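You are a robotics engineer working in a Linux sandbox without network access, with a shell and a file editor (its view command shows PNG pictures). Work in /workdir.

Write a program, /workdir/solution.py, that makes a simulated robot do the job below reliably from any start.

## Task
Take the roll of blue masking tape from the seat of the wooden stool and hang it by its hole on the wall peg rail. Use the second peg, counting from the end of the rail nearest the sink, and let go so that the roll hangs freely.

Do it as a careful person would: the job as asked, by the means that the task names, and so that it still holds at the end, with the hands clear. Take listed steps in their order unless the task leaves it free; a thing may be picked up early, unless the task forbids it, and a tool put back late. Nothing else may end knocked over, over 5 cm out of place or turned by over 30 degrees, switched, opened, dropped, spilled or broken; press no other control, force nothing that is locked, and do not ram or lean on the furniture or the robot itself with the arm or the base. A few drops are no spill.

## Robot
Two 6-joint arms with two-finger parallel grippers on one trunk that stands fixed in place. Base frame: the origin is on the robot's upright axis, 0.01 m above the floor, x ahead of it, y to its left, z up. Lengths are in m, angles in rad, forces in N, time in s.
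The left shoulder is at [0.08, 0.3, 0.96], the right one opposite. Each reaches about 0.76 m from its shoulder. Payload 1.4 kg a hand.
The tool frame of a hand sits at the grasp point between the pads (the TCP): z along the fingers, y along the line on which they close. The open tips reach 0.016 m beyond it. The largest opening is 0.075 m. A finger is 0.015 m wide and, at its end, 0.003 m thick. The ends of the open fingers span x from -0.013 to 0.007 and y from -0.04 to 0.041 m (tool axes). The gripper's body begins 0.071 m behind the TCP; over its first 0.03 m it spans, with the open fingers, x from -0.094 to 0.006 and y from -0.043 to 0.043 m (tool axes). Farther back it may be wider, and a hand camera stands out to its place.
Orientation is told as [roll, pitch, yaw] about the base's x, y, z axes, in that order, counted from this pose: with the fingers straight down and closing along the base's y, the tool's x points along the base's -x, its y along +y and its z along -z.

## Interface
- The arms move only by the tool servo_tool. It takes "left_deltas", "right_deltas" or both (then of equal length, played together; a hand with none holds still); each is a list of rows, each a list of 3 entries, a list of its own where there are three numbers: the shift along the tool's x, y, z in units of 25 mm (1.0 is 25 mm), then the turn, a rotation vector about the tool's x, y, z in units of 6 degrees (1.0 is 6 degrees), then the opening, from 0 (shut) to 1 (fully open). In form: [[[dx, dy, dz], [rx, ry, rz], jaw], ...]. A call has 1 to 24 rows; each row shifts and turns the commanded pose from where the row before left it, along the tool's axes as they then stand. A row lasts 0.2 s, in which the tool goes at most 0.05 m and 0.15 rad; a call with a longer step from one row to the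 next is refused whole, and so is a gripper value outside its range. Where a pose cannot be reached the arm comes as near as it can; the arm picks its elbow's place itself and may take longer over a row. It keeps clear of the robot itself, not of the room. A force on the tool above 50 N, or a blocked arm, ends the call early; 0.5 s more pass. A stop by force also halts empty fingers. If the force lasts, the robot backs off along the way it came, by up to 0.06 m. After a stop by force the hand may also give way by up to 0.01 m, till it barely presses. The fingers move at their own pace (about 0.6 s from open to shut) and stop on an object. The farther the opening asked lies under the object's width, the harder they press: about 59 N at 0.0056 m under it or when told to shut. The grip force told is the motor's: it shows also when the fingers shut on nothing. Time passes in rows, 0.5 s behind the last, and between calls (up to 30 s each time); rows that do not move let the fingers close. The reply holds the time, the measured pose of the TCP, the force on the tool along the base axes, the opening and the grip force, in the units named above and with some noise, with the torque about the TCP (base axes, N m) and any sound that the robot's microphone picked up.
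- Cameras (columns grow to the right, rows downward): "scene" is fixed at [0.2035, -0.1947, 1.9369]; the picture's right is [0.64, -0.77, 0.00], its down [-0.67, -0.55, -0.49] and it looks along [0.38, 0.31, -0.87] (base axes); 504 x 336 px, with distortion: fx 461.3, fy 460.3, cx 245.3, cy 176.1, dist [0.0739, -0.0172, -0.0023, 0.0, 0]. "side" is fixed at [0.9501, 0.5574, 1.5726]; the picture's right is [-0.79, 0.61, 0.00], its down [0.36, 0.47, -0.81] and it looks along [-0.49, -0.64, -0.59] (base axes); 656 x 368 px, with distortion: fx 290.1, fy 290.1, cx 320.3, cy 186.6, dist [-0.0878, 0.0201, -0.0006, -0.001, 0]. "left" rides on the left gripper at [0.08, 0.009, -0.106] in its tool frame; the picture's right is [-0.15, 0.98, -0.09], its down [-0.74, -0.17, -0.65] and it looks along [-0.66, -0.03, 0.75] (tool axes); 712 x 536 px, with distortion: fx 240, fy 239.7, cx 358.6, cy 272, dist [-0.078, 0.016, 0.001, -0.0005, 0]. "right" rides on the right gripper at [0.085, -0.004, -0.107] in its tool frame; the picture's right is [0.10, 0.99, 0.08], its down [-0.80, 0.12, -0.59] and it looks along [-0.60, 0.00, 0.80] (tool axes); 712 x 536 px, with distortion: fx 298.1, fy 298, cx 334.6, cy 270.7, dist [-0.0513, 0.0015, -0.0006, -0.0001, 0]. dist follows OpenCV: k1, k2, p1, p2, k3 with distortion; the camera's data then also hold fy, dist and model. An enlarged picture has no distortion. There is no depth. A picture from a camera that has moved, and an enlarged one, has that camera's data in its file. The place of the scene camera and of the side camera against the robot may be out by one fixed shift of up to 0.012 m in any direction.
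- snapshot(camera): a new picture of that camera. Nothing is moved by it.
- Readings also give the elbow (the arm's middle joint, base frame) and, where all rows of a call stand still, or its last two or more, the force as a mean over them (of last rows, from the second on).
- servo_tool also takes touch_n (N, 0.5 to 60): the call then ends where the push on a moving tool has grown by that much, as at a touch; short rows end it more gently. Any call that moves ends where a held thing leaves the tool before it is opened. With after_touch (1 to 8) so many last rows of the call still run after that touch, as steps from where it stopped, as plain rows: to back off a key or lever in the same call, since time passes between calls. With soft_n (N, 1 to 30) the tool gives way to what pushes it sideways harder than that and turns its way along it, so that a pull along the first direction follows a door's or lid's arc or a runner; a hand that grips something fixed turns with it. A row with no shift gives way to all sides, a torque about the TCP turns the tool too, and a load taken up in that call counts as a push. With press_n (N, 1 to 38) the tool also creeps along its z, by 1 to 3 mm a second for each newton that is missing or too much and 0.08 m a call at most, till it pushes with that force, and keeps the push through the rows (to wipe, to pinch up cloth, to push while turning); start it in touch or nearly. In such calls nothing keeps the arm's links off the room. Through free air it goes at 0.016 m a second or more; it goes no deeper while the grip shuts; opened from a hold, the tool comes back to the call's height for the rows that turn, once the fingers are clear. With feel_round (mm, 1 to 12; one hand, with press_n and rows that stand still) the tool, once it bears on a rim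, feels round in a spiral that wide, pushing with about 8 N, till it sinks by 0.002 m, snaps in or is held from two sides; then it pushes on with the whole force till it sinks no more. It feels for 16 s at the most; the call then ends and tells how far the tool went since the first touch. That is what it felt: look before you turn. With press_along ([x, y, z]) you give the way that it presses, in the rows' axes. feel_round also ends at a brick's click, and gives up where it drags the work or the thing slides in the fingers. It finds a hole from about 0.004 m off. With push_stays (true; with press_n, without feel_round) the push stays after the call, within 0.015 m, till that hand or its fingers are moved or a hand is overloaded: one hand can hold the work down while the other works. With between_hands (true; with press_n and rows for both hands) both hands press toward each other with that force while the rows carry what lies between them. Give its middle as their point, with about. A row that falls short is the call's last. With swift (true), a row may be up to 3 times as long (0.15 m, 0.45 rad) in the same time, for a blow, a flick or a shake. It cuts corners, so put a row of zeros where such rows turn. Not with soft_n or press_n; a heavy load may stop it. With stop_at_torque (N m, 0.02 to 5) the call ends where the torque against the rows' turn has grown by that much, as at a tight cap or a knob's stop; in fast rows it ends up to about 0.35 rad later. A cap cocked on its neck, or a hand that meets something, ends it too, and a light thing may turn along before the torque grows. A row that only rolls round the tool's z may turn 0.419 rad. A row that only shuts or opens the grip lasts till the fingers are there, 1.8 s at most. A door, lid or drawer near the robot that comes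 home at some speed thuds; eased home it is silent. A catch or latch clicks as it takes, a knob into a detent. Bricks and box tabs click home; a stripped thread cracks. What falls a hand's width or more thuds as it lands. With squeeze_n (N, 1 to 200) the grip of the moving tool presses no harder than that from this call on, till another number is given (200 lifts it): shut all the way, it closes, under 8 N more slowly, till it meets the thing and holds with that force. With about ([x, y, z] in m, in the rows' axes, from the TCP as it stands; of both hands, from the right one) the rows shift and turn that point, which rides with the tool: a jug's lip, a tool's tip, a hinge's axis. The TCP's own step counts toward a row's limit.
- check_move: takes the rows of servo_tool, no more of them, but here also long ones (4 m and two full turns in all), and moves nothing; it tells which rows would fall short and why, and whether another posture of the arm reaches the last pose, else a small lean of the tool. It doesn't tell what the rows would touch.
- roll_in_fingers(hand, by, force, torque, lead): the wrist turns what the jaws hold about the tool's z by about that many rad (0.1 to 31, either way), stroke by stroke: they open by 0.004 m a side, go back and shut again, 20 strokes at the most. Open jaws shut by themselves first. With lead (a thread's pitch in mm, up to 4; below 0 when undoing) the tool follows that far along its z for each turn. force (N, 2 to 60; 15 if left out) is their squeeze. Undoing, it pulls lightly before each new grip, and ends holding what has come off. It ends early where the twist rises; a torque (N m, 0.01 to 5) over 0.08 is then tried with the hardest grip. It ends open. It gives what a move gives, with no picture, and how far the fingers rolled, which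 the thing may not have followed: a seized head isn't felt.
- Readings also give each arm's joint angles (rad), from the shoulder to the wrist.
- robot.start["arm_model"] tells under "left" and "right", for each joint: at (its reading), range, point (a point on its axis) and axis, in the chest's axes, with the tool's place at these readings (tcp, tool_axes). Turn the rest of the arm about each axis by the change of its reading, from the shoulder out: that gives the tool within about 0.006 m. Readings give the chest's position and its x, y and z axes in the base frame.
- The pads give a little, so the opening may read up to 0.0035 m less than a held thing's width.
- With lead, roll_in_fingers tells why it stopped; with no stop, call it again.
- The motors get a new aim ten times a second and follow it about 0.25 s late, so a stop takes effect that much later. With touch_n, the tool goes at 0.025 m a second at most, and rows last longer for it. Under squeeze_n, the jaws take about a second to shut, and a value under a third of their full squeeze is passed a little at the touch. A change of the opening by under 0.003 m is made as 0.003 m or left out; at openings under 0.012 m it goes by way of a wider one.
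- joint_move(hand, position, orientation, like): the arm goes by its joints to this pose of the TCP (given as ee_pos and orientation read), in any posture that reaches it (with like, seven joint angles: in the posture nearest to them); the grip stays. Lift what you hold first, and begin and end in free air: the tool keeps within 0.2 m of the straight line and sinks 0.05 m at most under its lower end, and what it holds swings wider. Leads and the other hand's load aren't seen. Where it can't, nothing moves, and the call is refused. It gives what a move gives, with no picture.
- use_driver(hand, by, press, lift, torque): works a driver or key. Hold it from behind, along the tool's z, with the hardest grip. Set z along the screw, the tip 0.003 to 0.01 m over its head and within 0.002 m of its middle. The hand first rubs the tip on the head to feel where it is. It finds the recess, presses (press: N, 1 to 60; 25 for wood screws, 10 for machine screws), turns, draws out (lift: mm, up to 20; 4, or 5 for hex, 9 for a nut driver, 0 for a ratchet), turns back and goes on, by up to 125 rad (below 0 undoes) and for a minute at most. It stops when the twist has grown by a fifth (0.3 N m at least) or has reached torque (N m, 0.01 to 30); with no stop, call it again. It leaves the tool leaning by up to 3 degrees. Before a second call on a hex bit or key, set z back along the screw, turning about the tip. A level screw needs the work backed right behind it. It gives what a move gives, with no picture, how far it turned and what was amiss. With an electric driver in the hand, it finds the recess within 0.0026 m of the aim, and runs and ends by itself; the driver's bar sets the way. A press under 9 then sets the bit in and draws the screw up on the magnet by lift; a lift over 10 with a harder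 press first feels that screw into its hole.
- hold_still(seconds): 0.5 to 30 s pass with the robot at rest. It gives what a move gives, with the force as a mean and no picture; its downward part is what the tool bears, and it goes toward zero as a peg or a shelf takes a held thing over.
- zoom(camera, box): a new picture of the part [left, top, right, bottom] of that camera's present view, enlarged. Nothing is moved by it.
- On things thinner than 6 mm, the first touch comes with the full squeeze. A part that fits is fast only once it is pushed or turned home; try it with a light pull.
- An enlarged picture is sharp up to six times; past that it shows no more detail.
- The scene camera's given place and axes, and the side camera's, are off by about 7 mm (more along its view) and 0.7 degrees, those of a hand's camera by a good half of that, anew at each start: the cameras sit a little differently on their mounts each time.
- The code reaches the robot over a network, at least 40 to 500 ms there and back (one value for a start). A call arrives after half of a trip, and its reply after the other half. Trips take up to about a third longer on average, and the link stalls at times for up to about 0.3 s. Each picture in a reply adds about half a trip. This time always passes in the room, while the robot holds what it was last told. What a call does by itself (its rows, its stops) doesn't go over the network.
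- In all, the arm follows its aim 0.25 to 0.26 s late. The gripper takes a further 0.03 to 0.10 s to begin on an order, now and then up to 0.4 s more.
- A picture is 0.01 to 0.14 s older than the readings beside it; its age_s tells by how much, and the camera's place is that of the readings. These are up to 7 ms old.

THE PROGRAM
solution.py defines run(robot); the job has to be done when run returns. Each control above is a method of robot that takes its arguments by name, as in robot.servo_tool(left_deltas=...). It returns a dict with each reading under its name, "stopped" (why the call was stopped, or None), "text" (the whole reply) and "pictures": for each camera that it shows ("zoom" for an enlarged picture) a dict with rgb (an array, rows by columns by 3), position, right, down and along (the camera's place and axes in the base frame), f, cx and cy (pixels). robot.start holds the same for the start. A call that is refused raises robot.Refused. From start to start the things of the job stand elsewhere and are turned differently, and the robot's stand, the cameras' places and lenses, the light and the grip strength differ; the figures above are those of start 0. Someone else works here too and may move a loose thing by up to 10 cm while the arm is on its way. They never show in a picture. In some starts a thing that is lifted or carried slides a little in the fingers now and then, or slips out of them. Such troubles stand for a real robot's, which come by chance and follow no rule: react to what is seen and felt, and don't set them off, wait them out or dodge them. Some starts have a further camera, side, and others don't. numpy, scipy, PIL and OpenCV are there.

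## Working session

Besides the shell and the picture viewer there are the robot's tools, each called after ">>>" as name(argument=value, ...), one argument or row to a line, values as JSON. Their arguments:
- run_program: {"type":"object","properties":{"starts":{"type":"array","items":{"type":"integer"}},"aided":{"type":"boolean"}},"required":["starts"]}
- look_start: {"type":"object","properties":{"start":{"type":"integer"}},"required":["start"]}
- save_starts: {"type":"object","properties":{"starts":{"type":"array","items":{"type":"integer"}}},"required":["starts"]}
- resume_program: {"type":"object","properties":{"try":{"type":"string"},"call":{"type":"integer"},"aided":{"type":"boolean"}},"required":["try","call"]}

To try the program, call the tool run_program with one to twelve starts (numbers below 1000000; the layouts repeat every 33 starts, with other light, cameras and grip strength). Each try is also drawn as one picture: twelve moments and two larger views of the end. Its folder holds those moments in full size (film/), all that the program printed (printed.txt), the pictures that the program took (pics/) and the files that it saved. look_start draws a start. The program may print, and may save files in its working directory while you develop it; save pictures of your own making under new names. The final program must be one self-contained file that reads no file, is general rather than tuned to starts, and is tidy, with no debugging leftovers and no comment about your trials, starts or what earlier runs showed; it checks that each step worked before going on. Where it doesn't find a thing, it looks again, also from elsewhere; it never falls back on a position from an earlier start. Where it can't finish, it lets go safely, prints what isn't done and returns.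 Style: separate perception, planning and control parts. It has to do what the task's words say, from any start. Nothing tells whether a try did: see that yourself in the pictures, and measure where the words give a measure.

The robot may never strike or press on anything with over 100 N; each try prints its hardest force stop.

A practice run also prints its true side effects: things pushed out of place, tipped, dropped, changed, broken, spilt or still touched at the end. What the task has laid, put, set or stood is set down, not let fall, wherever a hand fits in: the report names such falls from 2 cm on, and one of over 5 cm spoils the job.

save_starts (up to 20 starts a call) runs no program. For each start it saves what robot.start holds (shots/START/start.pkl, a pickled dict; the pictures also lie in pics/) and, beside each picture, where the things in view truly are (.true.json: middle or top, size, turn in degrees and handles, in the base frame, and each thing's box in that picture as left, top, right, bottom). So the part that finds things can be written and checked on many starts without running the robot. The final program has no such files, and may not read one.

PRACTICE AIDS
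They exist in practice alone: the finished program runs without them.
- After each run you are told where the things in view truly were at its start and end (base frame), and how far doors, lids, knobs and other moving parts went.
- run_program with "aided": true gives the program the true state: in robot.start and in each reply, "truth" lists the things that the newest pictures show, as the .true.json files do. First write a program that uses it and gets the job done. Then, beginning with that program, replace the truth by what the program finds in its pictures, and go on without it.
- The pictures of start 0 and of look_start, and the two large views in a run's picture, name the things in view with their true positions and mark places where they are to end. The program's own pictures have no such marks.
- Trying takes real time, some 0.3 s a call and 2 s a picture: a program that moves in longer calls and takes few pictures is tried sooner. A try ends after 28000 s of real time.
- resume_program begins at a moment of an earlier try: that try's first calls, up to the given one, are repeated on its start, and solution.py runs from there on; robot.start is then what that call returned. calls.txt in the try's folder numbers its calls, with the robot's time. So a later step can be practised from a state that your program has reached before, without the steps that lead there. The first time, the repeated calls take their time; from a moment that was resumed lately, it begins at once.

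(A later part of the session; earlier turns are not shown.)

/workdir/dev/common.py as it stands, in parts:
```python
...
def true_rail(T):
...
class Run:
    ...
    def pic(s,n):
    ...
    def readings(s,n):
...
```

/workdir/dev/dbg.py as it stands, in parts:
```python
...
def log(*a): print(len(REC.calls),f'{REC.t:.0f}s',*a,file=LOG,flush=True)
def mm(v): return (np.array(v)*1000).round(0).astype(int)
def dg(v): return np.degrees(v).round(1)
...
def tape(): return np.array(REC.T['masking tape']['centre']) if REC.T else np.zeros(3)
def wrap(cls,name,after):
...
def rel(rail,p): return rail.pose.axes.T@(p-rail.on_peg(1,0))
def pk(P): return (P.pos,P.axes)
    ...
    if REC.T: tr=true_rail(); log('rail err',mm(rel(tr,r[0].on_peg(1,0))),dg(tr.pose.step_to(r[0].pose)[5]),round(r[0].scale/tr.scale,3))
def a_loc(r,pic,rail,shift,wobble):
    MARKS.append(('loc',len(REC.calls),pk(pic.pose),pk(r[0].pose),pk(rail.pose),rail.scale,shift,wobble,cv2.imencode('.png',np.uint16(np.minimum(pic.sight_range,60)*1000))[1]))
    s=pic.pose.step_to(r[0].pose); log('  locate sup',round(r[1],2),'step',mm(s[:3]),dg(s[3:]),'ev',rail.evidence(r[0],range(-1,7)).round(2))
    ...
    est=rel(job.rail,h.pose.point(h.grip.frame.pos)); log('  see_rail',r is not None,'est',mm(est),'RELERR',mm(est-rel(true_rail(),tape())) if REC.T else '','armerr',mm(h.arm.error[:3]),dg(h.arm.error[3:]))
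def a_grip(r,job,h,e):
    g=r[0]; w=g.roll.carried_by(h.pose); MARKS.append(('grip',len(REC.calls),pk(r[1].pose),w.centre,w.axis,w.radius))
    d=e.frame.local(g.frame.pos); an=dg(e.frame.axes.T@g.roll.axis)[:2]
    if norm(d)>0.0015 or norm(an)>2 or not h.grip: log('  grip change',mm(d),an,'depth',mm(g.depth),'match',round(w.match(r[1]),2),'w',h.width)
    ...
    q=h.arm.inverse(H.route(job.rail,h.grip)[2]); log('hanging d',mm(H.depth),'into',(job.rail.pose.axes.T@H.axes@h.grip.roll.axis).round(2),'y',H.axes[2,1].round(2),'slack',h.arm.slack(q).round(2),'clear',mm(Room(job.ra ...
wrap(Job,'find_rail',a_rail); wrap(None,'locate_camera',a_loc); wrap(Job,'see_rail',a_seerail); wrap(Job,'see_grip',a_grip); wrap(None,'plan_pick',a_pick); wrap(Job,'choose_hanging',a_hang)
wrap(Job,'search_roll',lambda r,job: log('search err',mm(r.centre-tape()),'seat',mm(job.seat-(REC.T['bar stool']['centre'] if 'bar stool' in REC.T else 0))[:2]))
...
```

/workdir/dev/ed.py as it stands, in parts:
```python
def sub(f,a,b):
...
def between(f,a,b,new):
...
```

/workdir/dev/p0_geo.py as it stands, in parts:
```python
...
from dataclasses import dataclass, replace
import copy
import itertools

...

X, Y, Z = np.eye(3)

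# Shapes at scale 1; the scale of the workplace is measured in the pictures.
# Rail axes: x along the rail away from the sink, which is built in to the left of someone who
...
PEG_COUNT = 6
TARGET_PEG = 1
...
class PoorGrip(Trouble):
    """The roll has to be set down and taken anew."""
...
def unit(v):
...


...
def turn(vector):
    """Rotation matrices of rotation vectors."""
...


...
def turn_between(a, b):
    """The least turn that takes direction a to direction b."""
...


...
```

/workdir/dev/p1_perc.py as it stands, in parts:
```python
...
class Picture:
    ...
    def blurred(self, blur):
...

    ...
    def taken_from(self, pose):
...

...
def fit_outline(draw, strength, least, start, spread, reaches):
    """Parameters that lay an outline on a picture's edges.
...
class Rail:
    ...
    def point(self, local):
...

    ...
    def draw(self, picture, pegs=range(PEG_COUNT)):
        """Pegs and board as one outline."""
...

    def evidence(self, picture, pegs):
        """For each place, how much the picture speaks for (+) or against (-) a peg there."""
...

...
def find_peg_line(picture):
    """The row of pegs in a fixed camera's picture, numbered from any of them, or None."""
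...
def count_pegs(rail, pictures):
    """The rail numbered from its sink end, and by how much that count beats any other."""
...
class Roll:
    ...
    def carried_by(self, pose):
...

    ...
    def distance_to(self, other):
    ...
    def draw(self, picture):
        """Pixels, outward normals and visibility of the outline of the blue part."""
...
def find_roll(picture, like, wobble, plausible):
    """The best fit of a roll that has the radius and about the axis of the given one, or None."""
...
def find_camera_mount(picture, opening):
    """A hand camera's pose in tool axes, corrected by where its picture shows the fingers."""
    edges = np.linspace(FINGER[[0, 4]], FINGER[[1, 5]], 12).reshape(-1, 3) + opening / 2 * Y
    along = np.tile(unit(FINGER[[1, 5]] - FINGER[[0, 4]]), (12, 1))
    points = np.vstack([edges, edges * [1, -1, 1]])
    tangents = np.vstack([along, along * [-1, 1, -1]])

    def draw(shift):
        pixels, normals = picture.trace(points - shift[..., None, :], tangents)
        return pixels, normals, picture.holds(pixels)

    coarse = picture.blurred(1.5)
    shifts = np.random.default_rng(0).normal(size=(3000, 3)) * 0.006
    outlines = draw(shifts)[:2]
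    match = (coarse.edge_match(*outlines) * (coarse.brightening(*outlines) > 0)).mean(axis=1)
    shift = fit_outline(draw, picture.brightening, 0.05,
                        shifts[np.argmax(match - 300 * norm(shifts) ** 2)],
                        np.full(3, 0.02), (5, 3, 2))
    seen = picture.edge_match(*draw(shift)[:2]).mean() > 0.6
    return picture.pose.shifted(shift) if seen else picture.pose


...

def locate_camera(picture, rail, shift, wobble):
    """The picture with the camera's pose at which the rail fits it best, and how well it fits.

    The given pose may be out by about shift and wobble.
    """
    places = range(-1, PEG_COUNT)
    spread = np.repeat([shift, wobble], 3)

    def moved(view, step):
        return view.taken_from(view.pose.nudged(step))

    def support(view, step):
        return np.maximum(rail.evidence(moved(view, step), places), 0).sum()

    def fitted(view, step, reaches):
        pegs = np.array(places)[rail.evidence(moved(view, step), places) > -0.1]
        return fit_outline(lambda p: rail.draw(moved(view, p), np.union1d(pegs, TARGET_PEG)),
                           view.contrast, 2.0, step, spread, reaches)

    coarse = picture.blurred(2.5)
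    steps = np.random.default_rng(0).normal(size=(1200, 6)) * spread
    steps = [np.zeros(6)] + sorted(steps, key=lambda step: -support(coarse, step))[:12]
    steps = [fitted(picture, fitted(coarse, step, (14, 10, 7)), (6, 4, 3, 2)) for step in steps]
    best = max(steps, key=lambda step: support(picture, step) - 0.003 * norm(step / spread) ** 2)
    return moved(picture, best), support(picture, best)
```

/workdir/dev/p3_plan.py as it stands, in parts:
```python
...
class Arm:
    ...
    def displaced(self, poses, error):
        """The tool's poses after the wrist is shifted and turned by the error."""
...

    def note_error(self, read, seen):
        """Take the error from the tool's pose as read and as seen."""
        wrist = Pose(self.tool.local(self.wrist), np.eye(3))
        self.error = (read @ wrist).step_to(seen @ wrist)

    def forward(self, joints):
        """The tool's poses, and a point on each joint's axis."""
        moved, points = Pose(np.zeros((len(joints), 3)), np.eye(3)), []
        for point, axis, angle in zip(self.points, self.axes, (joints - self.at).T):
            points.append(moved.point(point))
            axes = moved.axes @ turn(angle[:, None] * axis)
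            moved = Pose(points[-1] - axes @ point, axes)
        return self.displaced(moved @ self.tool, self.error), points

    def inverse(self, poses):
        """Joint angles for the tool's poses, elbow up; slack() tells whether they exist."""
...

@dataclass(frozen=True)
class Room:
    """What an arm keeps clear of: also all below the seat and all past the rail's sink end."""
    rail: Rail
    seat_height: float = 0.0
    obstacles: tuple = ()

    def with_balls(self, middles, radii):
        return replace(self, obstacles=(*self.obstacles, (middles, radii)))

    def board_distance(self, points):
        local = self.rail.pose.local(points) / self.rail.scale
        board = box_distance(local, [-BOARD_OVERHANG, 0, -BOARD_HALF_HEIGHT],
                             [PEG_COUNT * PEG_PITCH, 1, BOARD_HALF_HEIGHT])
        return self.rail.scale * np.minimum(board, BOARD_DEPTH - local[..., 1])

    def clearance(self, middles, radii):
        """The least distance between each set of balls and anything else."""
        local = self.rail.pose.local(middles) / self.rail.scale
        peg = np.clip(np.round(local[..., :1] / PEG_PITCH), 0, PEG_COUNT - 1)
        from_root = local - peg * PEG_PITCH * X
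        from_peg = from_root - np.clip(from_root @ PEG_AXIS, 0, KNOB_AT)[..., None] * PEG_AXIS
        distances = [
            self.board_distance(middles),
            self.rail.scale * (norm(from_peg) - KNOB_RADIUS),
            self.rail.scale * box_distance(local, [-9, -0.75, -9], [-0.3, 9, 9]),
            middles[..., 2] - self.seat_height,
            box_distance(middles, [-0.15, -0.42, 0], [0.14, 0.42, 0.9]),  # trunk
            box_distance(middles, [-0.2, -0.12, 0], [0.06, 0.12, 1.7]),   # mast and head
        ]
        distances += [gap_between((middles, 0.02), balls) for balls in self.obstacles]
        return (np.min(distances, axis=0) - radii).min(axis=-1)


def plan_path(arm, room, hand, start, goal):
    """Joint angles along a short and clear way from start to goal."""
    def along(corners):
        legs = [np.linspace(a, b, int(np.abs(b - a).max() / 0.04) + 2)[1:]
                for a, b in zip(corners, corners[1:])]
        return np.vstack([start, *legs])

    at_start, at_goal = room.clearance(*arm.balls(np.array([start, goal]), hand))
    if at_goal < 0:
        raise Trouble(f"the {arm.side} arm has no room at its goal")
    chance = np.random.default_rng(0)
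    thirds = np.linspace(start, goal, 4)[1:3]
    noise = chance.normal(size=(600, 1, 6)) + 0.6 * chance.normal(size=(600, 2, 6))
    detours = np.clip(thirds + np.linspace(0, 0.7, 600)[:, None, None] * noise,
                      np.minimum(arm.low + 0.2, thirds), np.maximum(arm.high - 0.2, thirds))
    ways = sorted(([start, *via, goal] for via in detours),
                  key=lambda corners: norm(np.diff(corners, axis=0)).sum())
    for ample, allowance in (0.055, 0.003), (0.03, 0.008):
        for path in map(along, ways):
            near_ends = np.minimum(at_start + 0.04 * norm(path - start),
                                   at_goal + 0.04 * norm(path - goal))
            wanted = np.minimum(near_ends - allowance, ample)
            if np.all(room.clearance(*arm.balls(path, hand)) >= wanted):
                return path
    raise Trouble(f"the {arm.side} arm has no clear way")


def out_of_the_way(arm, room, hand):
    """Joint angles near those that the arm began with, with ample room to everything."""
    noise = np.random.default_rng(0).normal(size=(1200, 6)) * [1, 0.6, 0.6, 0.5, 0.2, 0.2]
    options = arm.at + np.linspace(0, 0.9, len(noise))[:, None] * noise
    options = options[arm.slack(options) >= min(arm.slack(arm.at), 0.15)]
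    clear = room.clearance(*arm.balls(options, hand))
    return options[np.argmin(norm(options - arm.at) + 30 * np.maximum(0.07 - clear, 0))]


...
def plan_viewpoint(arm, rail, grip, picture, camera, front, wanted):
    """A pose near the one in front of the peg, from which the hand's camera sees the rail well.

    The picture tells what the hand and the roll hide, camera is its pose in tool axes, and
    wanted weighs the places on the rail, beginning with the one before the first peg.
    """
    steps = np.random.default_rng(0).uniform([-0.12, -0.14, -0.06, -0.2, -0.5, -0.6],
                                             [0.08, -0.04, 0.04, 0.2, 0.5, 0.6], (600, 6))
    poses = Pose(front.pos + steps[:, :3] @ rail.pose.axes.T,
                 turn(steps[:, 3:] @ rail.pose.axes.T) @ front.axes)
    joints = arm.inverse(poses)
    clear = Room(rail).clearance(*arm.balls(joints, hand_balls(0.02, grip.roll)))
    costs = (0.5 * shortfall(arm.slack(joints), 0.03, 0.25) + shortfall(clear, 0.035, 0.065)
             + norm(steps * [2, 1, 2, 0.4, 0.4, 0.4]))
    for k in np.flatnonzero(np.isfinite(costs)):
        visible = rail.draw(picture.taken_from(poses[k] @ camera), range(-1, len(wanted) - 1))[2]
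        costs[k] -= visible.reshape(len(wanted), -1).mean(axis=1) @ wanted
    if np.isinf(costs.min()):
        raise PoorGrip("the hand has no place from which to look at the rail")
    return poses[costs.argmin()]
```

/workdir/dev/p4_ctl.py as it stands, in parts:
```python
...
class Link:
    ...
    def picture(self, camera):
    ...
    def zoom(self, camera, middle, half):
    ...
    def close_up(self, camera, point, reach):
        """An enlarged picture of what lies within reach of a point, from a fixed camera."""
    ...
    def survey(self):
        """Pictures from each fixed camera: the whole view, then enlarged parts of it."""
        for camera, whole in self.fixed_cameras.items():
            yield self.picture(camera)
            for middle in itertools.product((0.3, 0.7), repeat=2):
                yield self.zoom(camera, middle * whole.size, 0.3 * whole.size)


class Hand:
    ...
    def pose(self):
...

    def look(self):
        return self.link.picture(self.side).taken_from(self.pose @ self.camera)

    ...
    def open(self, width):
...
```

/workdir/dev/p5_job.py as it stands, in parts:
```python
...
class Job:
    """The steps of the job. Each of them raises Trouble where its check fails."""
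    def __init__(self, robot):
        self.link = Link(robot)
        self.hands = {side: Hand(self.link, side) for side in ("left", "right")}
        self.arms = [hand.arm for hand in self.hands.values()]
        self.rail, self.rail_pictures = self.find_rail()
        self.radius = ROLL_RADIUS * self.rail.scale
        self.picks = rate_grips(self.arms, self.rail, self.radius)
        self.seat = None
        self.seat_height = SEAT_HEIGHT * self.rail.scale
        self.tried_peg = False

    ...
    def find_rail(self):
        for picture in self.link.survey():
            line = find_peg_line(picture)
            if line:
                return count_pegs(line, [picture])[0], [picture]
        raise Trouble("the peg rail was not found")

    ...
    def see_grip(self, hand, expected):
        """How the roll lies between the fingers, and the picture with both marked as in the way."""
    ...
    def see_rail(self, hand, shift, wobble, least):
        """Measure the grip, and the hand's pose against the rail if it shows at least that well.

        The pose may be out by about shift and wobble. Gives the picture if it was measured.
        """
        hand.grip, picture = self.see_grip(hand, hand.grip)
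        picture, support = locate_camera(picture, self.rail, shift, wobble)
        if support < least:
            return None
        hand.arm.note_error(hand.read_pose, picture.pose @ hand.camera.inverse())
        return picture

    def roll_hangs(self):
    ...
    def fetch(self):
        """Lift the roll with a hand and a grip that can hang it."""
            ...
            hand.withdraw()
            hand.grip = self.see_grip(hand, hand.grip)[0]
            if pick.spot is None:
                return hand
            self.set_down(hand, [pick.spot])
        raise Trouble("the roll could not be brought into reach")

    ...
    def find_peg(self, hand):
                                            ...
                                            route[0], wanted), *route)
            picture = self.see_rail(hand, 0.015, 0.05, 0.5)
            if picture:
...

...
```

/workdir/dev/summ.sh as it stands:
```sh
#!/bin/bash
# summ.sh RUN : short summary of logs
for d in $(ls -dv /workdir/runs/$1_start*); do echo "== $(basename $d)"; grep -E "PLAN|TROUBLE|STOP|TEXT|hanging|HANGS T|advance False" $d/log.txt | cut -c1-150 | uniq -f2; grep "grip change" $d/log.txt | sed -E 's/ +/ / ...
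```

View /workdir/dev/a.png

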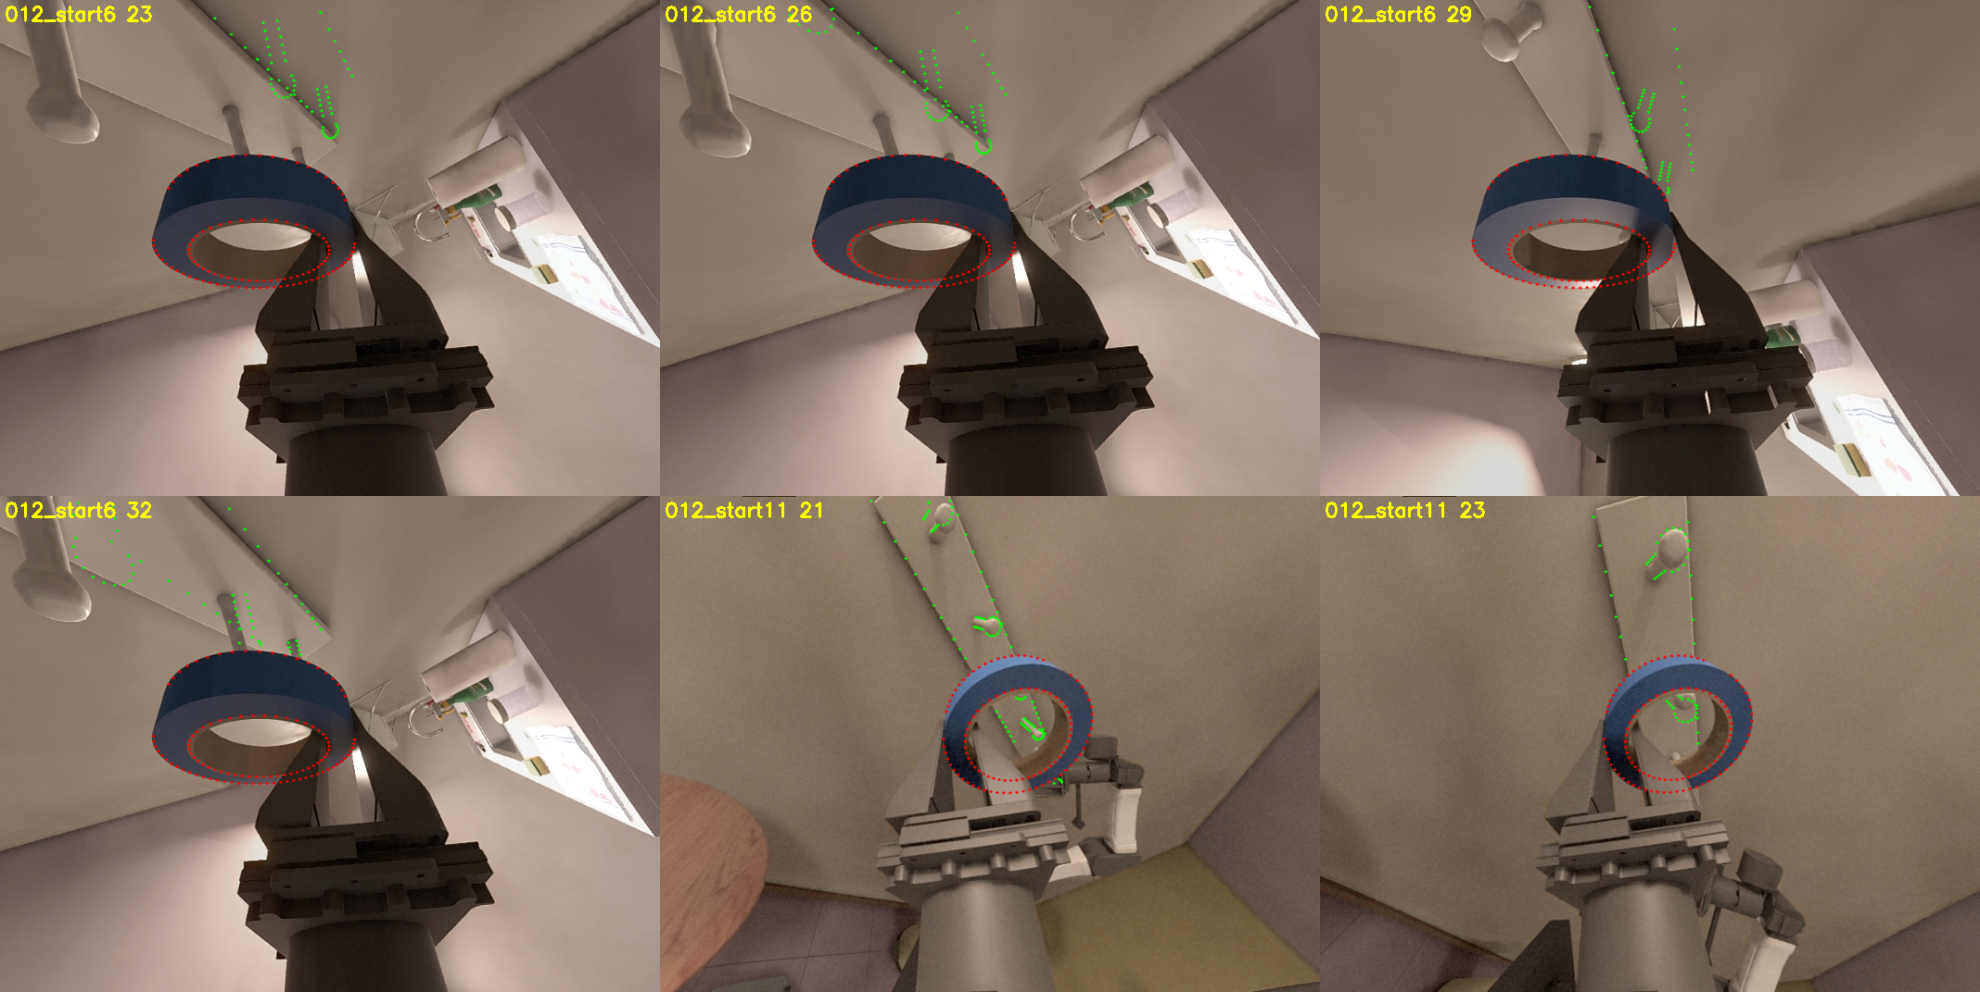

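```bash
cd /workdir/dev && mkdir -p old/v1 && cp p*.py dbg.py common.py old/v1/ && python - <<'E'
from ed import *
between('p1_perc.py','def locate_camera(',None,'''@dataclass(frozen=True)
class Estimate:
    """What is known of the error of an arm's readings.

    spread holds the steps (as columns) by which it may be out; place(error) is the tool's pose.
    """
    error: np.ndarray
    spread: np.ndarray
    place: Callable

    @property
    def tool(self):
        return self.place(self.error)

    def varied(self, noise):
        return replace(self, error=self.error + noise @ self.spread.T)


def locate_by_roll(estimate, held, seen, eye):
    """The estimate after a far camera at eye has seen the roll that is held (in tool axes)."""
    across = turn_between(Z, unit(seen.centre - eye))

    def misfit(noise):
        roll = held.carried_by(estimate.varied(noise).tool)
        return np.r_[(roll.centre - seen.centre) @ across / [0.002, 0.002, 0.025],
                     (roll.axis - seen.axis) / 0.06]

    now = misfit(np.zeros(6))
    effect = np.stack([misfit(step) - now for step in 1e-3 * np.eye(6)], -1) / 1e-3
    variance = np.linalg.inv(effect.T @ effect + np.eye(6))
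    return replace(estimate.varied(-variance @ effect.T @ now),
                   spread=estimate.spread @ np.linalg.cholesky(variance))


def locate_by_rail(estimate, picture, camera, rail):
    """The estimate at which the rail fits the picture of the hand's camera best, and how well."""
    places = range(-1, PEG_COUNT)

    def moved(view, noise):
        return view.taken_from(estimate.varied(noise).tool @ camera)

    def support(view, noise):
        return np.maximum(rail.evidence(moved(view, noise), places), 0).sum()

    def fitted(view, noise, reaches):
        pegs = np.array(places)[rail.evidence(moved(view, noise), places) > -0.1]
        return fit_outline(lambda p: rail.draw(moved(view, p), np.union1d(pegs, TARGET_PEG)),
                           view.contrast, 2.0, noise, np.ones(6), reaches)

    coarse = picture.blurred(2.5)
    tries = CHANCE.normal(size=(2500, 6))
    tries = [np.zeros(6)] + sorted(tries, key=lambda noise: -support(coarse, noise))[:20]
    fits = [fitted(picture, fitted(coarse, noise, (14, 10, 7)), (6, 4, 3, 2)) for noise in tries]
    best = max(fits, key=lambda noise: support(picture, noise) - 0.003 * noise @ noise)
    return estimate.varied(best), support(picture, best)


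''')
sub('p0_geo.py','import copy\n','from typing import Callable\nimport copy\n')
sub('p0_geo.py','X, Y, Z = np.eye(3)\n','X, Y, Z = np.eye(3)\nCHANCE = np.random.default_rng(0)\n')
sub('p1_perc.py','np.random.default_rng(0).normal(size=(3000','CHANCE.normal(size=(3000')
s=open('p3_plan.py').read().replace("    chance = np.random.default_rng(0)\n","").replace("chance.normal","CHANCE.normal").replace("np.random.default_rng(0).normal","CHANCE.normal").replace("""np.random.default_rng(0).uniform([-0.12, -0.14, -0.06, -0.2, -0.5, -0.6],
                                             [0.08""","""CHANCE.uniform([-0.12, -0.14, -0.06, -0.2, -0.5, -0.6],
                           [0.08"""); open('p3_plan.py','w').write(s)
between('p3_plan.py','    def note_error(','    def forward(','')
sub('p4_ctl.py','''        """Pictures from each fixed camera: the whole view, then enlarged parts of it."""
        for camera, whole in self.fixed_cameras.items():
            yield self.picture(camera)
            for middle in itertools.product((0.3, 0.7), repeat=2):
                yield self.zoom(camera, middle * whole.size, 0.3 * whole.size)
''','''        """Each fixed camera's name with its pictures: the whole view, then enlarged parts."""
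        for camera, whole in self.fixed_cameras.items():
            yield camera, self.picture(camera)
            for middle in itertools.product((0.3, 0.7), repeat=2):
                yield camera, self.zoom(camera, middle * whole.size, 0.3 * whole.size)
''')
sub('p4_ctl.py','''    def look(self):
''','''    def estimate(self, shift, wobble):
        """The arm's present error, which may be out by about that shift and turn."""
        read = self.read_pose
        return Estimate(self.arm.error, np.diag(np.repeat([shift, wobble], 3)),
                        lambda error: self.arm.displaced(read, error))

    def look(self):
''')
sub('p5_job.py','self.rail, self.rail_pictures = self.find_rail()','self.rail, self.rail_camera, self.rail_pictures = self.find_rail()')
sub('p5_job.py','''        for picture in self.link.survey():
            line = find_peg_line(picture)
            if line:
                return count_pegs(line, [picture])[0], [picture]
''','''        for camera, picture in self.link.survey():
            line = find_peg_line(picture)
            if line:
                return count_pegs(line, [picture])[0], camera, [picture]
''')
sub('p5_job.py','''        picture, support = locate_camera(picture, self.rail, shift, wobble)
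        if support < least:
            return None
        hand.arm.note_error(hand.read_pose, picture.pose @ hand.camera.inverse())
        return picture
''','''        estimate, like = hand.estimate(shift, wobble), hand.grip.roll.carried_by(hand.pose)
        afar = self.link.close_up(self.rail_camera, like.centre, 2.5 * self.radius)
        seen = find_roll(afar, like, 0.15, lambda roll: roll.distance_to(like) < 0.1)
        if seen:
            estimate = locate_by_roll(estimate, hand.grip.roll, seen, afar.pose.pos)
            hand.arm.error = estimate.error
        estimate, support = locate_by_rail(estimate, picture, hand.camera, self.rail)
        if support < least:
            return None
        hand.arm.error = estimate.error
        return picture.taken_from(hand.pose @ hand.camera)
''')
sub('p5_job.py','self.see_rail(hand, 0.015, 0.05, 0.5)','self.see_rail(hand, 0.013, 0.07, 0.5)')
sub('p5_job.py','''            hand.grip = self.see_grip(hand, hand.grip)[0]
            if pick.spot is None:
''','''            hand.grip = self.see_grip(hand, hand.grip)[0]
            if hand.grip.depth < 0.4 * pick.grip.depth:
                raise PoorGrip("the roll has slid to the fingertips")
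            if pick.spot is None:
''')
between('dbg.py','def a_loc(','def a_grip(','''def a_loc(r,est,pic,cam,rail):
    s=r[0].error-est.error; log('  locate sup',round(r[1],2),'step',mm(s[:3]),dg(s[3:]),'ev',rail.evidence(pic.taken_from(r[0].tool@cam),range(-1,7)).round(2))
def a_roll(r,est,held,seen,eye):
    job=JOB[0]; t=rel(true_rail(),tape()) if REC.T else 0
    log('  by_roll seen err',mm(rel(job.rail,seen.centre)-t),'post',mm(rel(job.rail,held.carried_by(r.tool).centre)-t),'before',mm(rel(job.rail,held.carried_by(est.tool).centre)-t))
JOB=[None]
_see=Job.see_rail
def see2(job,h,*a):
    JOB[0]=job; m=dict(n=len(REC.calls)+1,side=h.side,error=h.arm.error,camera=pk(h.camera),rail=(pk(job.rail.pose),job.rail.scale),args=a)
    r=_see(job,h,*a); m.update(grip=(pk(h.grip.frame),h.grip.radius),after=h.arm.error); MARKS.append(('see',m))
    est=rel(job.rail,h.pose.point(h.grip.frame.pos)); log('  see_rail',r is not None,'est',mm(est),'RELERR',mm(est-rel(true_rail(),tape())) if REC.T else '','armerr',mm(h.arm.error[:3]),dg(h.arm.error[3:]))
    return r
Job.see_rail=see2
''')
sub('dbg.py',"wrap(None,'locate_camera',a_loc); wrap(Job,'see_rail',a_seerail);","wrap(None,'locate_by_rail',a_loc); wrap(None,'locate_by_roll',a_roll);")
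E
./build.sh dbg; python -c "import core"; echo ok
```

```text
ok
```

>>> run_program(
  starts=[6,11,5,19,15,26,27,28,29,30,32,1],
  aided=true,
)

```text
start 6: the program ran to its end; ended at 96 s after 64 calls; force stops 0; side effects: none; picture: runs/013_start6/film.png
truly, at the start (base frame, m): masking tape middle [0.591, 0.149, 0.727], turned 87.0 degrees; second peg rail hook top [0.615, -0.062, 1.271], turned -134.0 degrees; bar stool middle [0.515, 0.124, 0.356], turned 138.0 degrees
truly, at the end (base frame, m): masking tape middle [0.613, -0.061, 1.233], turned 48.0 degrees; second peg rail hook top [0.615, -0.062, 1.271], turned -134.0 degrees
A step failed: the roll is no longer where it was.
The roll hangs on the second peg.

start 11: the program ran to its end; ended at 78 s after 44 calls; force stops 0; side effects: none; picture: runs/013_start11/film.png
truly, at the start (base frame, m): masking tape middle [0.496, 0.109, 0.709], turned -42.0 degrees; second peg rail hook top [0.608, -0.023, 1.231], turned -135.0 degrees; bar stool middle [0.518, 0.162, 0.352], turned 133.0 degrees
truly, at the end (base frame, m): masking tape middle [0.614, -0.03, 1.192], turned -125.0 degrees; second peg rail hook top [0.608, -0.023, 1.231], turned -135.0 degrees
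The roll hangs on the second peg.

start 5: the program ran to its end; ended at 88 s after 48 calls; force stops 0; side effects: none; picture: runs/013_start5/film.png
truly, at the start (base frame, m): masking tape middle [0.57, 0.093, 0.698], turned -108.0 degrees; second peg rail hook top [0.684, -0.061, 1.224], turned -135.0 degrees
truly, at the end (base frame, m): masking tape middle [0.694, -0.072, 1.184], turned -134.0 degrees; second peg rail hook top [0.684, -0.061, 1.224], turned -135.0 degrees
The roll hangs on the second peg.

start 19: the program ran to its end; ended at 89 s after 50 calls; force stops 0; side effects: none; picture: runs/013_start19/film.png
truly, at the start (base frame, m): masking tape middle [0.484, 0.095, 0.724], turned -41.0 degrees; second peg rail hook top [0.602, -0.041, 1.26], turned -128.0 degrees; bar stool middle [0.492, 0.131, 0.359], turned 145.0 degrees; storage jar middle [0.777, 0.525, 0.923], turned -112.0 degrees; storage jar lid middle [0.777, 0.525, 0.966], turned -112.0 degrees
truly, at the end (base frame, m): masking tape middle [0.615, -0.05, 1.219], turned -122.0 degrees; second peg rail hook top [0.602, -0.041, 1.26], turned -128.0 degrees
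A step failed: the roll is no longer where it was.
The roll hangs on the second peg.

start 15: the program ran to its end; ended at 96 s after 51 calls; force stops 0; side effects: none; picture: runs/013_start15/film.png
truly, at the start (base frame, m): masking tape middle [0.601, 0.174, 0.719], turned -59.0 degrees; second peg rail hook top [0.637, -0.074, 1.26], turned -136.0 degrees; bar stool middle [0.547, 0.125, 0.349], turned 140.0 degrees
truly, at the end (base frame, m): masking tape middle [0.649, -0.087, 1.219], turned -134.0 degrees; second peg rail hook top [0.637, -0.074, 1.26], turned -136.0 degrees
A step failed: the roll is no longer where it was.
The roll hangs on the second peg.

start 26: the program ran to its end; ended at 97 s after 58 calls; force stops 0; side effects: none; picture: runs/013_start26/film.png
truly, at the start (base frame, m): masking tape middle [0.504, 0.038, 0.778], turned -64.0 degrees; second peg rail hook top [0.654, -0.164, 1.36], turned -140.0 degrees
truly, at the end (base frame, m): masking tape middle [0.661, -0.172, 1.317], turned -44.0 degrees; second peg rail hook top [0.654, -0.164, 1.36], turned -140.0 degrees
A step failed: the roll is no longer where it was.
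The roll hangs on the second peg.

start 27: the program ran to its end; ended at 80 s after 48 calls; force stops 0; side effects: none; picture: runs/013_start27/film.png
truly, at the start (base frame, m): masking tape middle [0.553, -0.043, 0.797], turned -104.0 degrees; second peg rail hook top [0.662, -0.179, 1.391], turned -133.0 degrees; bar stool middle [0.554, 0.022, 0.391], turned 137.0 degrees
truly, at the end (base frame, m): masking tape middle [0.654, -0.171, 1.35], turned -109.0 degrees; second peg rail hook top [0.662, -0.179, 1.391], turned -133.0 degrees; bar stool middle [0.554, 0.022, 0.391], turned 137.0 degrees
The roll hangs on the second peg.

start 28: the program ran to its end; ended at 94 s after 48 calls; force stops 0; side effects: none; picture: runs/013_start28/film.png
truly, at the start (base frame, m): masking tape middle [0.475, 0.12, 0.795], turned -147.0 degrees; second peg rail hook top [0.617, -0.041, 1.391], turned -132.0 degrees; bar stool middle [0.523, 0.146, 0.388], turned 135.0 degrees
truly, at the end (base frame, m): masking tape middle [0.632, -0.053, 1.346], turned -140.0 degrees; second peg rail hook top [0.617, -0.041, 1.391], turned -132.0 degrees
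A step failed: the roll is no longer where it was.
The roll hangs on the second peg.

start 29: the program ran to its end; ended at 86 s after 42 calls; force stops 0; side effects: none; picture: runs/013_start29/film.png
truly, at the start (base frame, m): masking tape middle [0.57, 0.142, 0.721], turned 12.0 degrees; second peg rail hook top [0.603, -0.039, 1.253], turned -134.0 degrees; bar stool middle [0.498, 0.15, 0.358], turned 138.0 degrees
truly, at the end (base frame, m): masking tape middle [0.612, -0.048, 1.213], turned 38.0 degrees; second peg rail hook top [0.603, -0.039, 1.253], turned -134.0 degrees
The roll hangs on the second peg.

start 30: the program ran to its end; ended at 80 s after 42 calls; force stops 0; side effects: none; picture: runs/013_start30/film.png
truly, at the start (base frame, m): masking tape middle [0.538, 0.109, 0.686], turned 107.0 degrees; second peg rail hook top [0.641, -0.145, 1.205], turned -138.0 degrees
truly, at the end (base frame, m): masking tape middle [0.654, -0.158, 1.166], turned 43.0 degrees; second peg rail hook top [0.641, -0.145, 1.205], turned -138.0 degrees
The roll hangs on the second peg.

start 32: the program ran to its end; ended at 457 s after 250 calls; force stops 0; side effects: none; picture: runs/013_start32/film.png
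truly, at the start (base frame, m): masking tape middle [0.473, 0.231, 0.793], turned -127.0 degrees; second peg rail hook top [0.584, -0.049, 1.388], turned -141.0 degrees; bar stool middle [0.504, 0.168, 0.387], turned 133.0 degrees
truly, at the end (base frame, m): masking tape middle [0.409, 0.167, 0.793], turned -166.0 degrees; second peg rail hook top [0.584, -0.049, 1.388], turned -141.0 degrees; bar stool middle [0.504, 0.168, 0.387], turned 133.0 degrees
A step failed: the roll is no longer where it was.
A step failed: the peg is not seen through the roll's hole.
A step failed: the peg is not seen through the roll's hole.
A step failed: the peg is not seen through the roll's hole.
A step failed: the peg is not seen through the roll's hole.
A step failed: the peg is not seen through the roll's hole.
A step failed: the peg is not seen through the roll's hole.
A step failed: the peg is not seen through the roll's hole.
Not done: the roll does not hang on the second peg, as no attempt left it there.

start 1: the program ran to its end; ended at 104 s after 66 calls; force stops 0; side effects: none; picture: runs/013_start1/film.png
truly, at the start (base frame, m): masking tape middle [0.546, 0.068, 0.796], turned -17.0 degrees; second peg rail hook top [0.661, -0.192, 1.388], turned -134.0 degrees
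truly, at the end (base frame, m): masking tape middle [0.67, -0.2, 1.344], turned -51.0 degrees; second peg rail hook top [0.661, -0.192, 1.388], turned -134.0 degrees
A step failed: the roll slipped out of the fingers.
The roll hangs on the second peg.
```

```bash
cd /workdir/dev && ./summ.sh 013 | grep -v hanging | cut -c1-260; head -70 ../runs/013_start32/log.txt | cut -c1-150
```

```text
== 013_start1
3 0s PLAN right lean -32.0 side -1.0 cost 2.57 spot None
14 23s STOP stopped in row 3 (right hand): the held thing left the tool; the commanded pose is now the measured one [-0.5, -0.5, -1.0] [1.2, 1.7, -2.4
14 23s TROUBLE in fetch the roll slipped out of the fingers
18 23s PLAN right lean -32.0 side -1.0 cost 2.19 spot None
59 92s advance False [ -3   0 -19] [12.7  4.6 10.7] slack 0.38
66 104s HANGS True [  0 -23 -31]
10  [-1 -3 -1] [ 0.5 -0.7] depth 24  0.88 w 0.0619|12  [-2 1 -1] [ 0.8 -0.5] depth 24  0.87 w 0.0196|28  [ 0 -3 -1] [ 0.7 -0.4] depth 24  0.89 w 0.0621|30  [-3 1 -2] [ 0.3 -0.7] depth 25  0.86 w 0.0184|
T[ 2 -3 1] T[-10 -5 8] T[-19 -4 9] T[-25 -2 9] F[-24 -4 11] T[-5 -3 4] 1.33 0.32 0.29 0.22 0.14 0.29 
== 013_start5
3 0s PLAN left lean 8.0 side 1.0 cost 0.79 spot None
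48 88s HANGS True [  1 -16 -28]
12  [-5 2 -2] [ 0.2 -0. ] depth 22  0.84 w 0.062|14  [-4 -2 -2] [-0.2 -0.2] depth 23  0.86 w 0.0198|
T[ 0 -2 0] T[ 0 -2 2] T[ 0 -2 0] T[ 0 -1 1] T[0 0 1] T[0 0 1] 0.74 0.32 0.29 0.43 0.41 0.28 
== 013_start6
3 0s PLAN left lean -16.0 side -1.0 cost 0.41 spot None
5 9s PLAN left lean -24.0 side -1.0 cost 0.46 spot None
10 14s TROUBLE in fetch the roll is no longer where it was
12 14s PLAN left lean 8.0 side 1.0 cost 0.16 spot None
64 96s HANGS True [  1 -34 -26]
27  [ 1 -7 2] [0.7 2.4] depth 18  0.84 w 0.0619|29  [-1 -2 2] [0.4 2. ] depth 18  0.82 w 0.0187|35  [4 2 2] [11.1 -0. ] depth 16  0.8 w 0.0173|
F[ 5 -12 23] T[ 0 -4 2] F[ 0 -3 2] F[ 0 -3 3] T[ 0 -2 2] T[ 1 -1 2] T[ 0 -2 1] 0.32 0.77 0.19 0.12 0.37 0.32 0.47 
== 013_start11
3 0s PLAN left lean 8.0 side 1.0 cost 0.19 spot None
44 78s HANGS True [  1 -22 -28]
13  [-2 5 1] [ 0.5 -1.2] depth 20  0.84 w 0.0621|15  [-3 -3 1] [ 0.3 -1.7] depth 20  0.87 w 0.0189|
T[-9 3 -3] T[-2 -2 -2] T[-1 -3 -1] T[-1 -2 0] T[-1 -2 1] T[-1 -1 1] 0.77 0.55 0.48 0.43 0.37 0.38 
== 013_start15
3 0s PLAN left lean -24.0 side -1.0 cost 0.49 spot None
7 13s TROUBLE in fetch the roll is no longer where it was
9 13s PLAN left lean 8.0 side 1.0 cost 0.16 spot None
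51 95s HANGS True [  0 -14 -29]
19  [ 2 -3 -1] [ 0.6 -0.4] depth 22  0.84 w 0.0619|21  [-3 -2 0] [ 0.6 -1. ] depth 22  0.84 w 0.02|
T[ -5 -11 -7] T[-3 -5 0] T[-2 -4 0] T[-2 -3 0] T[ 0 -1 1] T[ 0 -2 1] 0.57 0.39 0.47 0.51 0.44 0.46 
== 013_start19
3 0s PLAN left lean 8.0 side 1.0 cost 0.16 spot None
8 16s TROUBLE in fetch the roll is no longer where it was
10 16s PLAN left lean 8.0 side 1.0 cost 0.16 spot None
50 88s HANGS True [ -1 -16 -29]
19  [3 1 0] [0.7 0.5] depth 20  0.87 w 0.0621|21  [-4 -3 1] [ 0.4 -0. ] depth 20  0.86 w 0.0196|27  [7 2 7] [11.5 1.1] depth 13  0.81 w 0.016|
T[ 1 -5 -1] T[-1 -4 0] T[ 1 -3 1] T[ 1 -2 3] F[ 1 -2 2] T[ 1 -1 2] 0.57 0.38 0.35 0.46 0.18 0.35 
== 013_start26
3 0s PLAN right lean 16.0 side 1.0 cost 1.03 spot None
8 12s TROUBLE in fetch the roll is no longer where it was
10 12s PLAN right lean -32.0 side -1.0 cost 1.42 spot None
58 97s HANGS True [  0 -24 -30]
18  [-1 1 1] [0.3 0.1] depth 22  0.88 w 0.062|20  [-3 0 0] [ 0.4 -0.5] depth 22  0.83 w 0.0199|26  [-1 0 -1] [-5. -0.8] depth 22  0.72 w 0.0195|29  [0 0 0] [-3.2 -0.9] depth 21  0.8 w 0.0191|
T[-1 -8 0] T[ 0 -3 0] T[ 0 -3 1] T[ 1 -3 2] F[ 1 -2 1] T[ 1 -2 0] 1.24 0.39 0.33 0.26 0.12 0.18 
== 013_start27
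3 0s PLAN right lean -32.0 side -1.0 cost 2.9 spot None
48 79s HANGS True [  0 -46 -28]
12  [3 2 0] [0.8 0.2] depth 23  0.89 w 0.0619|14  [-5 0 -1] [ 0.7 -1.2] depth 23  0.86 w 0.0203|
T[ 2 -4 1] T[-1 -3 1] T[-1 -3 1] T[ 0 -3 1] T[ 1 -2 2] T[ 1 -2 1] 1.32 0.64 0.62 0.49 0.35 0.26 
== 013_start28
3 0s PLAN left lean -16.0 side 1.0 cost 2.2 spot None
8 15s TROUBLE in fetch the roll is no longer where it was
11 15s PLAN left lean -16.0 side 1.0 cost 2.2 spot None
48 93s HANGS True [ -1 -16 -32]
19  [2 1 0] [0.3 0. ] depth 24  0.84 w 0.062|21  [-4 -1 -1] [1. 1.] depth 24  0.82 w 0.0187|
T[-3 -4 -2] T[ 2 -5 4] T[ 2 -5 4] T[ 2 -3 5] T[ 1 -3 2] T[ 0 -3 1] 3.25 0.26 0.29 0.34 0.32 0.32 
== 013_start29
3 0s PLAN left lean 16.0 side -1.0 cost 0.35 spot None
42 85s HANGS True [  0 -19 -28]
9  [-1 6 1] [ 2. -2.5] depth 18  0.78 w 0.062|11  [-4 3 2] [ 0.8 -1.6] depth 18  0.78 w 0.0213|17  [ 3 -2 2] [10.6 2.3] depth 19  0.79 w 0.018|
T[2 2 1] T[ 2 -2 0] T[ 2 -3 -1] T[ 1 -3 0] T[ 1 -3 2] T[ 1 -2 1] 1.13 0.63 0.65 0.63 0.7 0.73 
== 013_start30
3 0s PLAN left lean -0.0 side 1.0 cost 0.45 spot None
42 80s HANGS True [ -1 -12 -28]
9  [0 0 1] [ 1. -0.6] depth 20  0.86 w 0.0619|11  [-1 -1 1] [ 1.6 -0.9] depth 20  0.84 w 0.0166|
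T[-4 -1 1] T[-2 0 3] T[-1 -1 1] T[-1 -1 2] T[ 0 -2 2] T[-1 -2 2] 1.87 0.64 0.43 0.51 0.57 0.5 
== 013_start32
3 0s PLAN left lean 8.0 side 1.0 cost 0.62 spot None
8 16s TROUBLE in fetch the roll is no longer where it was
10 16s PLAN left lean -8.0 side 1.0 cost 0.62 spot None
50 90s TROUBLE in hang the peg is not seen through the roll's hole
83 150s TROUBLE in hang the peg is not seen through the roll's hole
112 204s TROUBLE in hang the peg is not seen through the roll's hole
141 257s TROUBLE in hang the peg is not seen through the roll's hole
174 315s TROUBLE in hang the peg is not seen through the roll's hole
204 369s TROUBLE in hang the peg is not seen through the roll's hole
234 424s TROUBLE in hang the peg is not seen through the roll's hole
21  [-1 3 0] [ 0. -0.5] depth 24  0.85 w 0.0619|23  [-4 -1 -1] [-0.1 0.7] depth 24  0.81 w 0.0203|
T[-3 -3 -3] T[-1 -3 -1] T[-1 -4 2] T[-2 -3 -1] F[-9 -6 0] F[-9 -6 -1] T[-2 -3 -2] T[ 0 -2 0] T[ 0 -3 0] T[ 0 -3 1] F[-9 -6 2] F[-10 -6 1] T[-2 -4 -4] T[ 0 -3 -2] T[-1 -3 2] T[-1 -2 0] F[-9 -5 1] F[-9 -6 -1] T[-3 -4 -3] T[-1 -3 0] T[-1 -3 0] T[ 0 -2 2] F[-10 -6
1 0s count margin 0.37 shift 267
1 0s rail err [-4 -2  2] 0.4 0.999
3 0s search err [-3  3 18] seat [-7  3]
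3 0s PLAN left lean 8.0 side 1.0 cost 0.62 spot None
4 12s travel left [-0.    0.02 -0.    0.   -0.01  0.01] clear [73]
5 12s lying (array([-9,  0, -7]), array([-0.5, -5.1]), 'vs expected', array([ -7,  -3, -25]))
8 16s lying (array([-3,  3, -7]), array([-3.2, -1.9]), 'vs expected', array([-12, -84,   0]))
8 16s TROUBLE in fetch the roll is no longer where it was
8 16s HANGS False [ -21 -266 -582]
10 16s search err [-2  4 18] seat [-7  3]
10 16s PLAN left lean -8.0 side 1.0 cost 0.62 spot None
11 21s travel left [-0.    0.01  0.02 -0.01  0.   -0.01] clear [73]
12 21s lying (array([-9,  1, -8]), array([-1.1, -1.9]), 'vs expected', array([ -7,  -3, -26]))
15 25s lying (array([-2,  5, -9]), array([-2.8, -1.4]), 'vs expected', array([ 7,  4, -1]))
18 28s lying (array([-3,  5, -8]), array([-3.1, -1.4]), 'vs expected', array([-1,  0,  1]))
20 32s advance True [0 0 0] [ 3.9 -0.9  3.7] slack 0.81
21 32s   grip change [-1  3  0] [ 0.  -0.5] depth 24 match 0.85 w 0.0619
23 35s   grip change [-4 -1 -1] [-0.1  0.7] depth 24 match 0.81 w 0.0203
27 39s hanging d [44] into [0.   0.99 0.12] y 0.98 slack 0.29 clear [21]
28 46s travel left [ 0.01  0.02  0.01  0.04  0.   -0.01] clear [78]
30 46s   by_roll seen err [ 1 -3  4] post [-3 -4 -5] before [-15  17 -16]
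30 46s   locate sup 3.45 step [ 1 -5 -3] [-1.6 -1.   0.6] ev [ 0.    0.43  0.58  0.65  0.65  0.59  0.55 -0.49]
30 46s   see_rail True est [ -75 -250   13] RELERR [-3 -3 -3] armerr [-19   2   0] [-3.3 -3.5  0.3]
30 46s count margin 0.95 shift 0
30 46s hanging d [44] into [-0.    0.97  0.24] y 0.92 slack 0.26 clear [24]
31 54s travel left [ 0.   -0.01  0.02  0.01 -0.    0.01] clear [30]
33 54s   by_roll seen err [ 3 -3 10] post [ 0 -3 -2] before [ 1 -3 -2]
33 54s   locate sup 0.52 step [ 0 -1  0] [-0.3  0.   0.4] ev [0.   0.32 0.14 0.02 0.04 0.   0.   0.  ]
33 54s   see_rail True est [   1 -122  -18] RELERR [-1 -3 -1] armerr [-19   2   0] [-3.5 -3.3  1.1]
34 61s advance True [-2  0  1] [-7.6  4.1 -7.4] slack 0.79
36 61s   by_roll seen err [ 3 -3  9] post [ 0 -3 -2] before [-1 -3 -2]
36 61s   locate sup 0.26 step [ 0 -2  1] [-1.2 -0.5  0.6] ev [ 0.    0.1   0.12  0.04 -0.01  0.    0.    0.  ]
36 61s   see_rail True est [   1 -123   -7] RELERR [-1 -4  2] armerr [-20   0   2] [-4.5 -3.8  1.6]
37 70s advance True [ 0 -1  0] [-5.9  4.3 -4.7] slack 0.41
39 70s   by_roll seen err [ 2 -3  5] post [ 1 -3  2] before [ 0 -4  3]
39 70s   locate sup 0.58 step [ 0  1 -1] [0.  0.6 0.4] ev [0.   0.11 0.37 0.03 0.06 0.   0.   0.  ]
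39 70s   see_rail True est [  1 -75  -1] RELERR [-2 -3 -1] armerr [-20   0   1] [-4.1 -3.   1.9]
43 80s advance True [-2  1  3] [-0.3  0.2 -2.4] slack 0.26
45 80s   by_roll seen err [-4 -9 22] post [-9 -6  0] before [-2 -5  0]
45 80s   locate sup 0.1 step [ 0  0 -3] [ 0.6  0.  -0.1] ev [ 0.    0.1  -0.02  0.    0.    0.    0.    0.  ]
45 80s   see_rail False est [ -3 -47 -10] RELERR [-9 -6  0] armerr [-19   3   2] [-4.  -2.4  3. ]
48 90s advance True [0 1 1] [-4.3  3.6 -3.3] slack 0.29
50 90s   by_roll seen err [-4 -9 17] post [-9 -6 -1] before [-8 -5 -1]
50 90s   locate sup 0.09 step [ 0  0 -2] [ 0.3  0.3 -0. ] ev [ 0.    0.09 -0.09  0.    0.    0.    0.    0.  ]
50 90s   see_rail False est [ -1 -40 -23] RELERR [-9 -6 -1] armerr [-19   5   2] [-3.9 -2.2  3.1]
50 90s TROUBLE in hang the peg is not seen through the roll's hole
56 103s HANGS False [  12 -116  -16]
57 103s hanging d [44] into [0.   0.97 0.24] y 0.93 slack 0.26 clear [24]
58 107s travel left [ 0.01 -0.02  0.02  0.05  0.01 -0.02] clear [73]
60 107s   by_roll seen err [-2 -3 -3] post [-4 -4 -6] before [-12  -5  -1]
60 107s   locate sup 3.3 step [ 3 -1  0] [-0.4 -1.5 -0.9] ev [-0.07  0.51  0.49  0.62  0.54  0.6   0.55 -0.27]
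60 107s   see_rail True est [-124 -206   -4] RELERR [-2 -3 -2] armerr [-19   1   1] [-2.9 -3.3  0.8]
60 107s count margin 1.91 shift 0
60 107s hanging d [44] into [0.   0.97 0.24] y 0.93 slack 0.27 clear [24]
61 116s travel left [-0.   -0.01  0.    0.02 -0.01  0.01] clear [34]
63 116s   by_roll seen err [ 4 -2 11] post [ 1 -2 -1] before [ 2 -1 -1]
63 116s   locate sup 0.52 step [ 0 -1  0] [-0.6  0.3  0.2] ev [0.   0.3  0.16 0.04 0.02 0.   0.   0.  ]
63 116s   see_rail True est [   0 -124  -13] RELERR [ 0 -2  0] armerr [-20   1   2] [-3.6 -3.   1.3]
67 125s advance True [0 0 0] [ 0.2 -0.8 -1.3] slack 0.81
69 125s   by_roll seen err [ 4 -3 12] post [ 0 -3 -1] before [-1 -4  0]
69 125s   locate sup 0.51 step [ 0 -1  1] [-0.4  0.2  0.2] ev [0.   0.27 0.16 0.04 0.04 0.   0.   0.  ]
69 125s   see_rail True est [   4 -122   -9] RELERR [ 0 -3  0] armerr [-20   0   3] [-3.7 -2.8  1.5]
73 135s advance True [ 0  1 -2] [1.6 0.  1.5] slack 0.39
75 135s   by_roll seen err [ 2 -4  6] post [ 0 -3  0] before [ 0 -3  0]
75 135s   locate sup 0.56 step [1 0 0] [-0.1 -0.2  0.1] ev [0.   0.09 0.34 0.06 0.06 0.   0.   0.  ]
75 135s   see_rail True est [  3 -74   4] RELERR [ 0 -3  1] armerr [-20   0   3] [-3.6 -2.9  1.6]
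77 143s advance True [ 1  0 -1] [-6.8  4.5 -6.4] slack 0.27
79 143s   by_roll seen err [-4 -9 25] post [-9 -6  2] before [-1 -3  1]
79 143s   locate sup 0.1 step [ 0  0 -2] [ 0.4  0.5 -0.1] ev [ 0.    0.08 -0.06  0.02  0.    0.    0.    0.  ]
79 143s   see_rail False est [ -4 -52  -5] RELERR [-9 -6  2] armerr [-19   5   5] [-3.8 -2.3  3.1]
```

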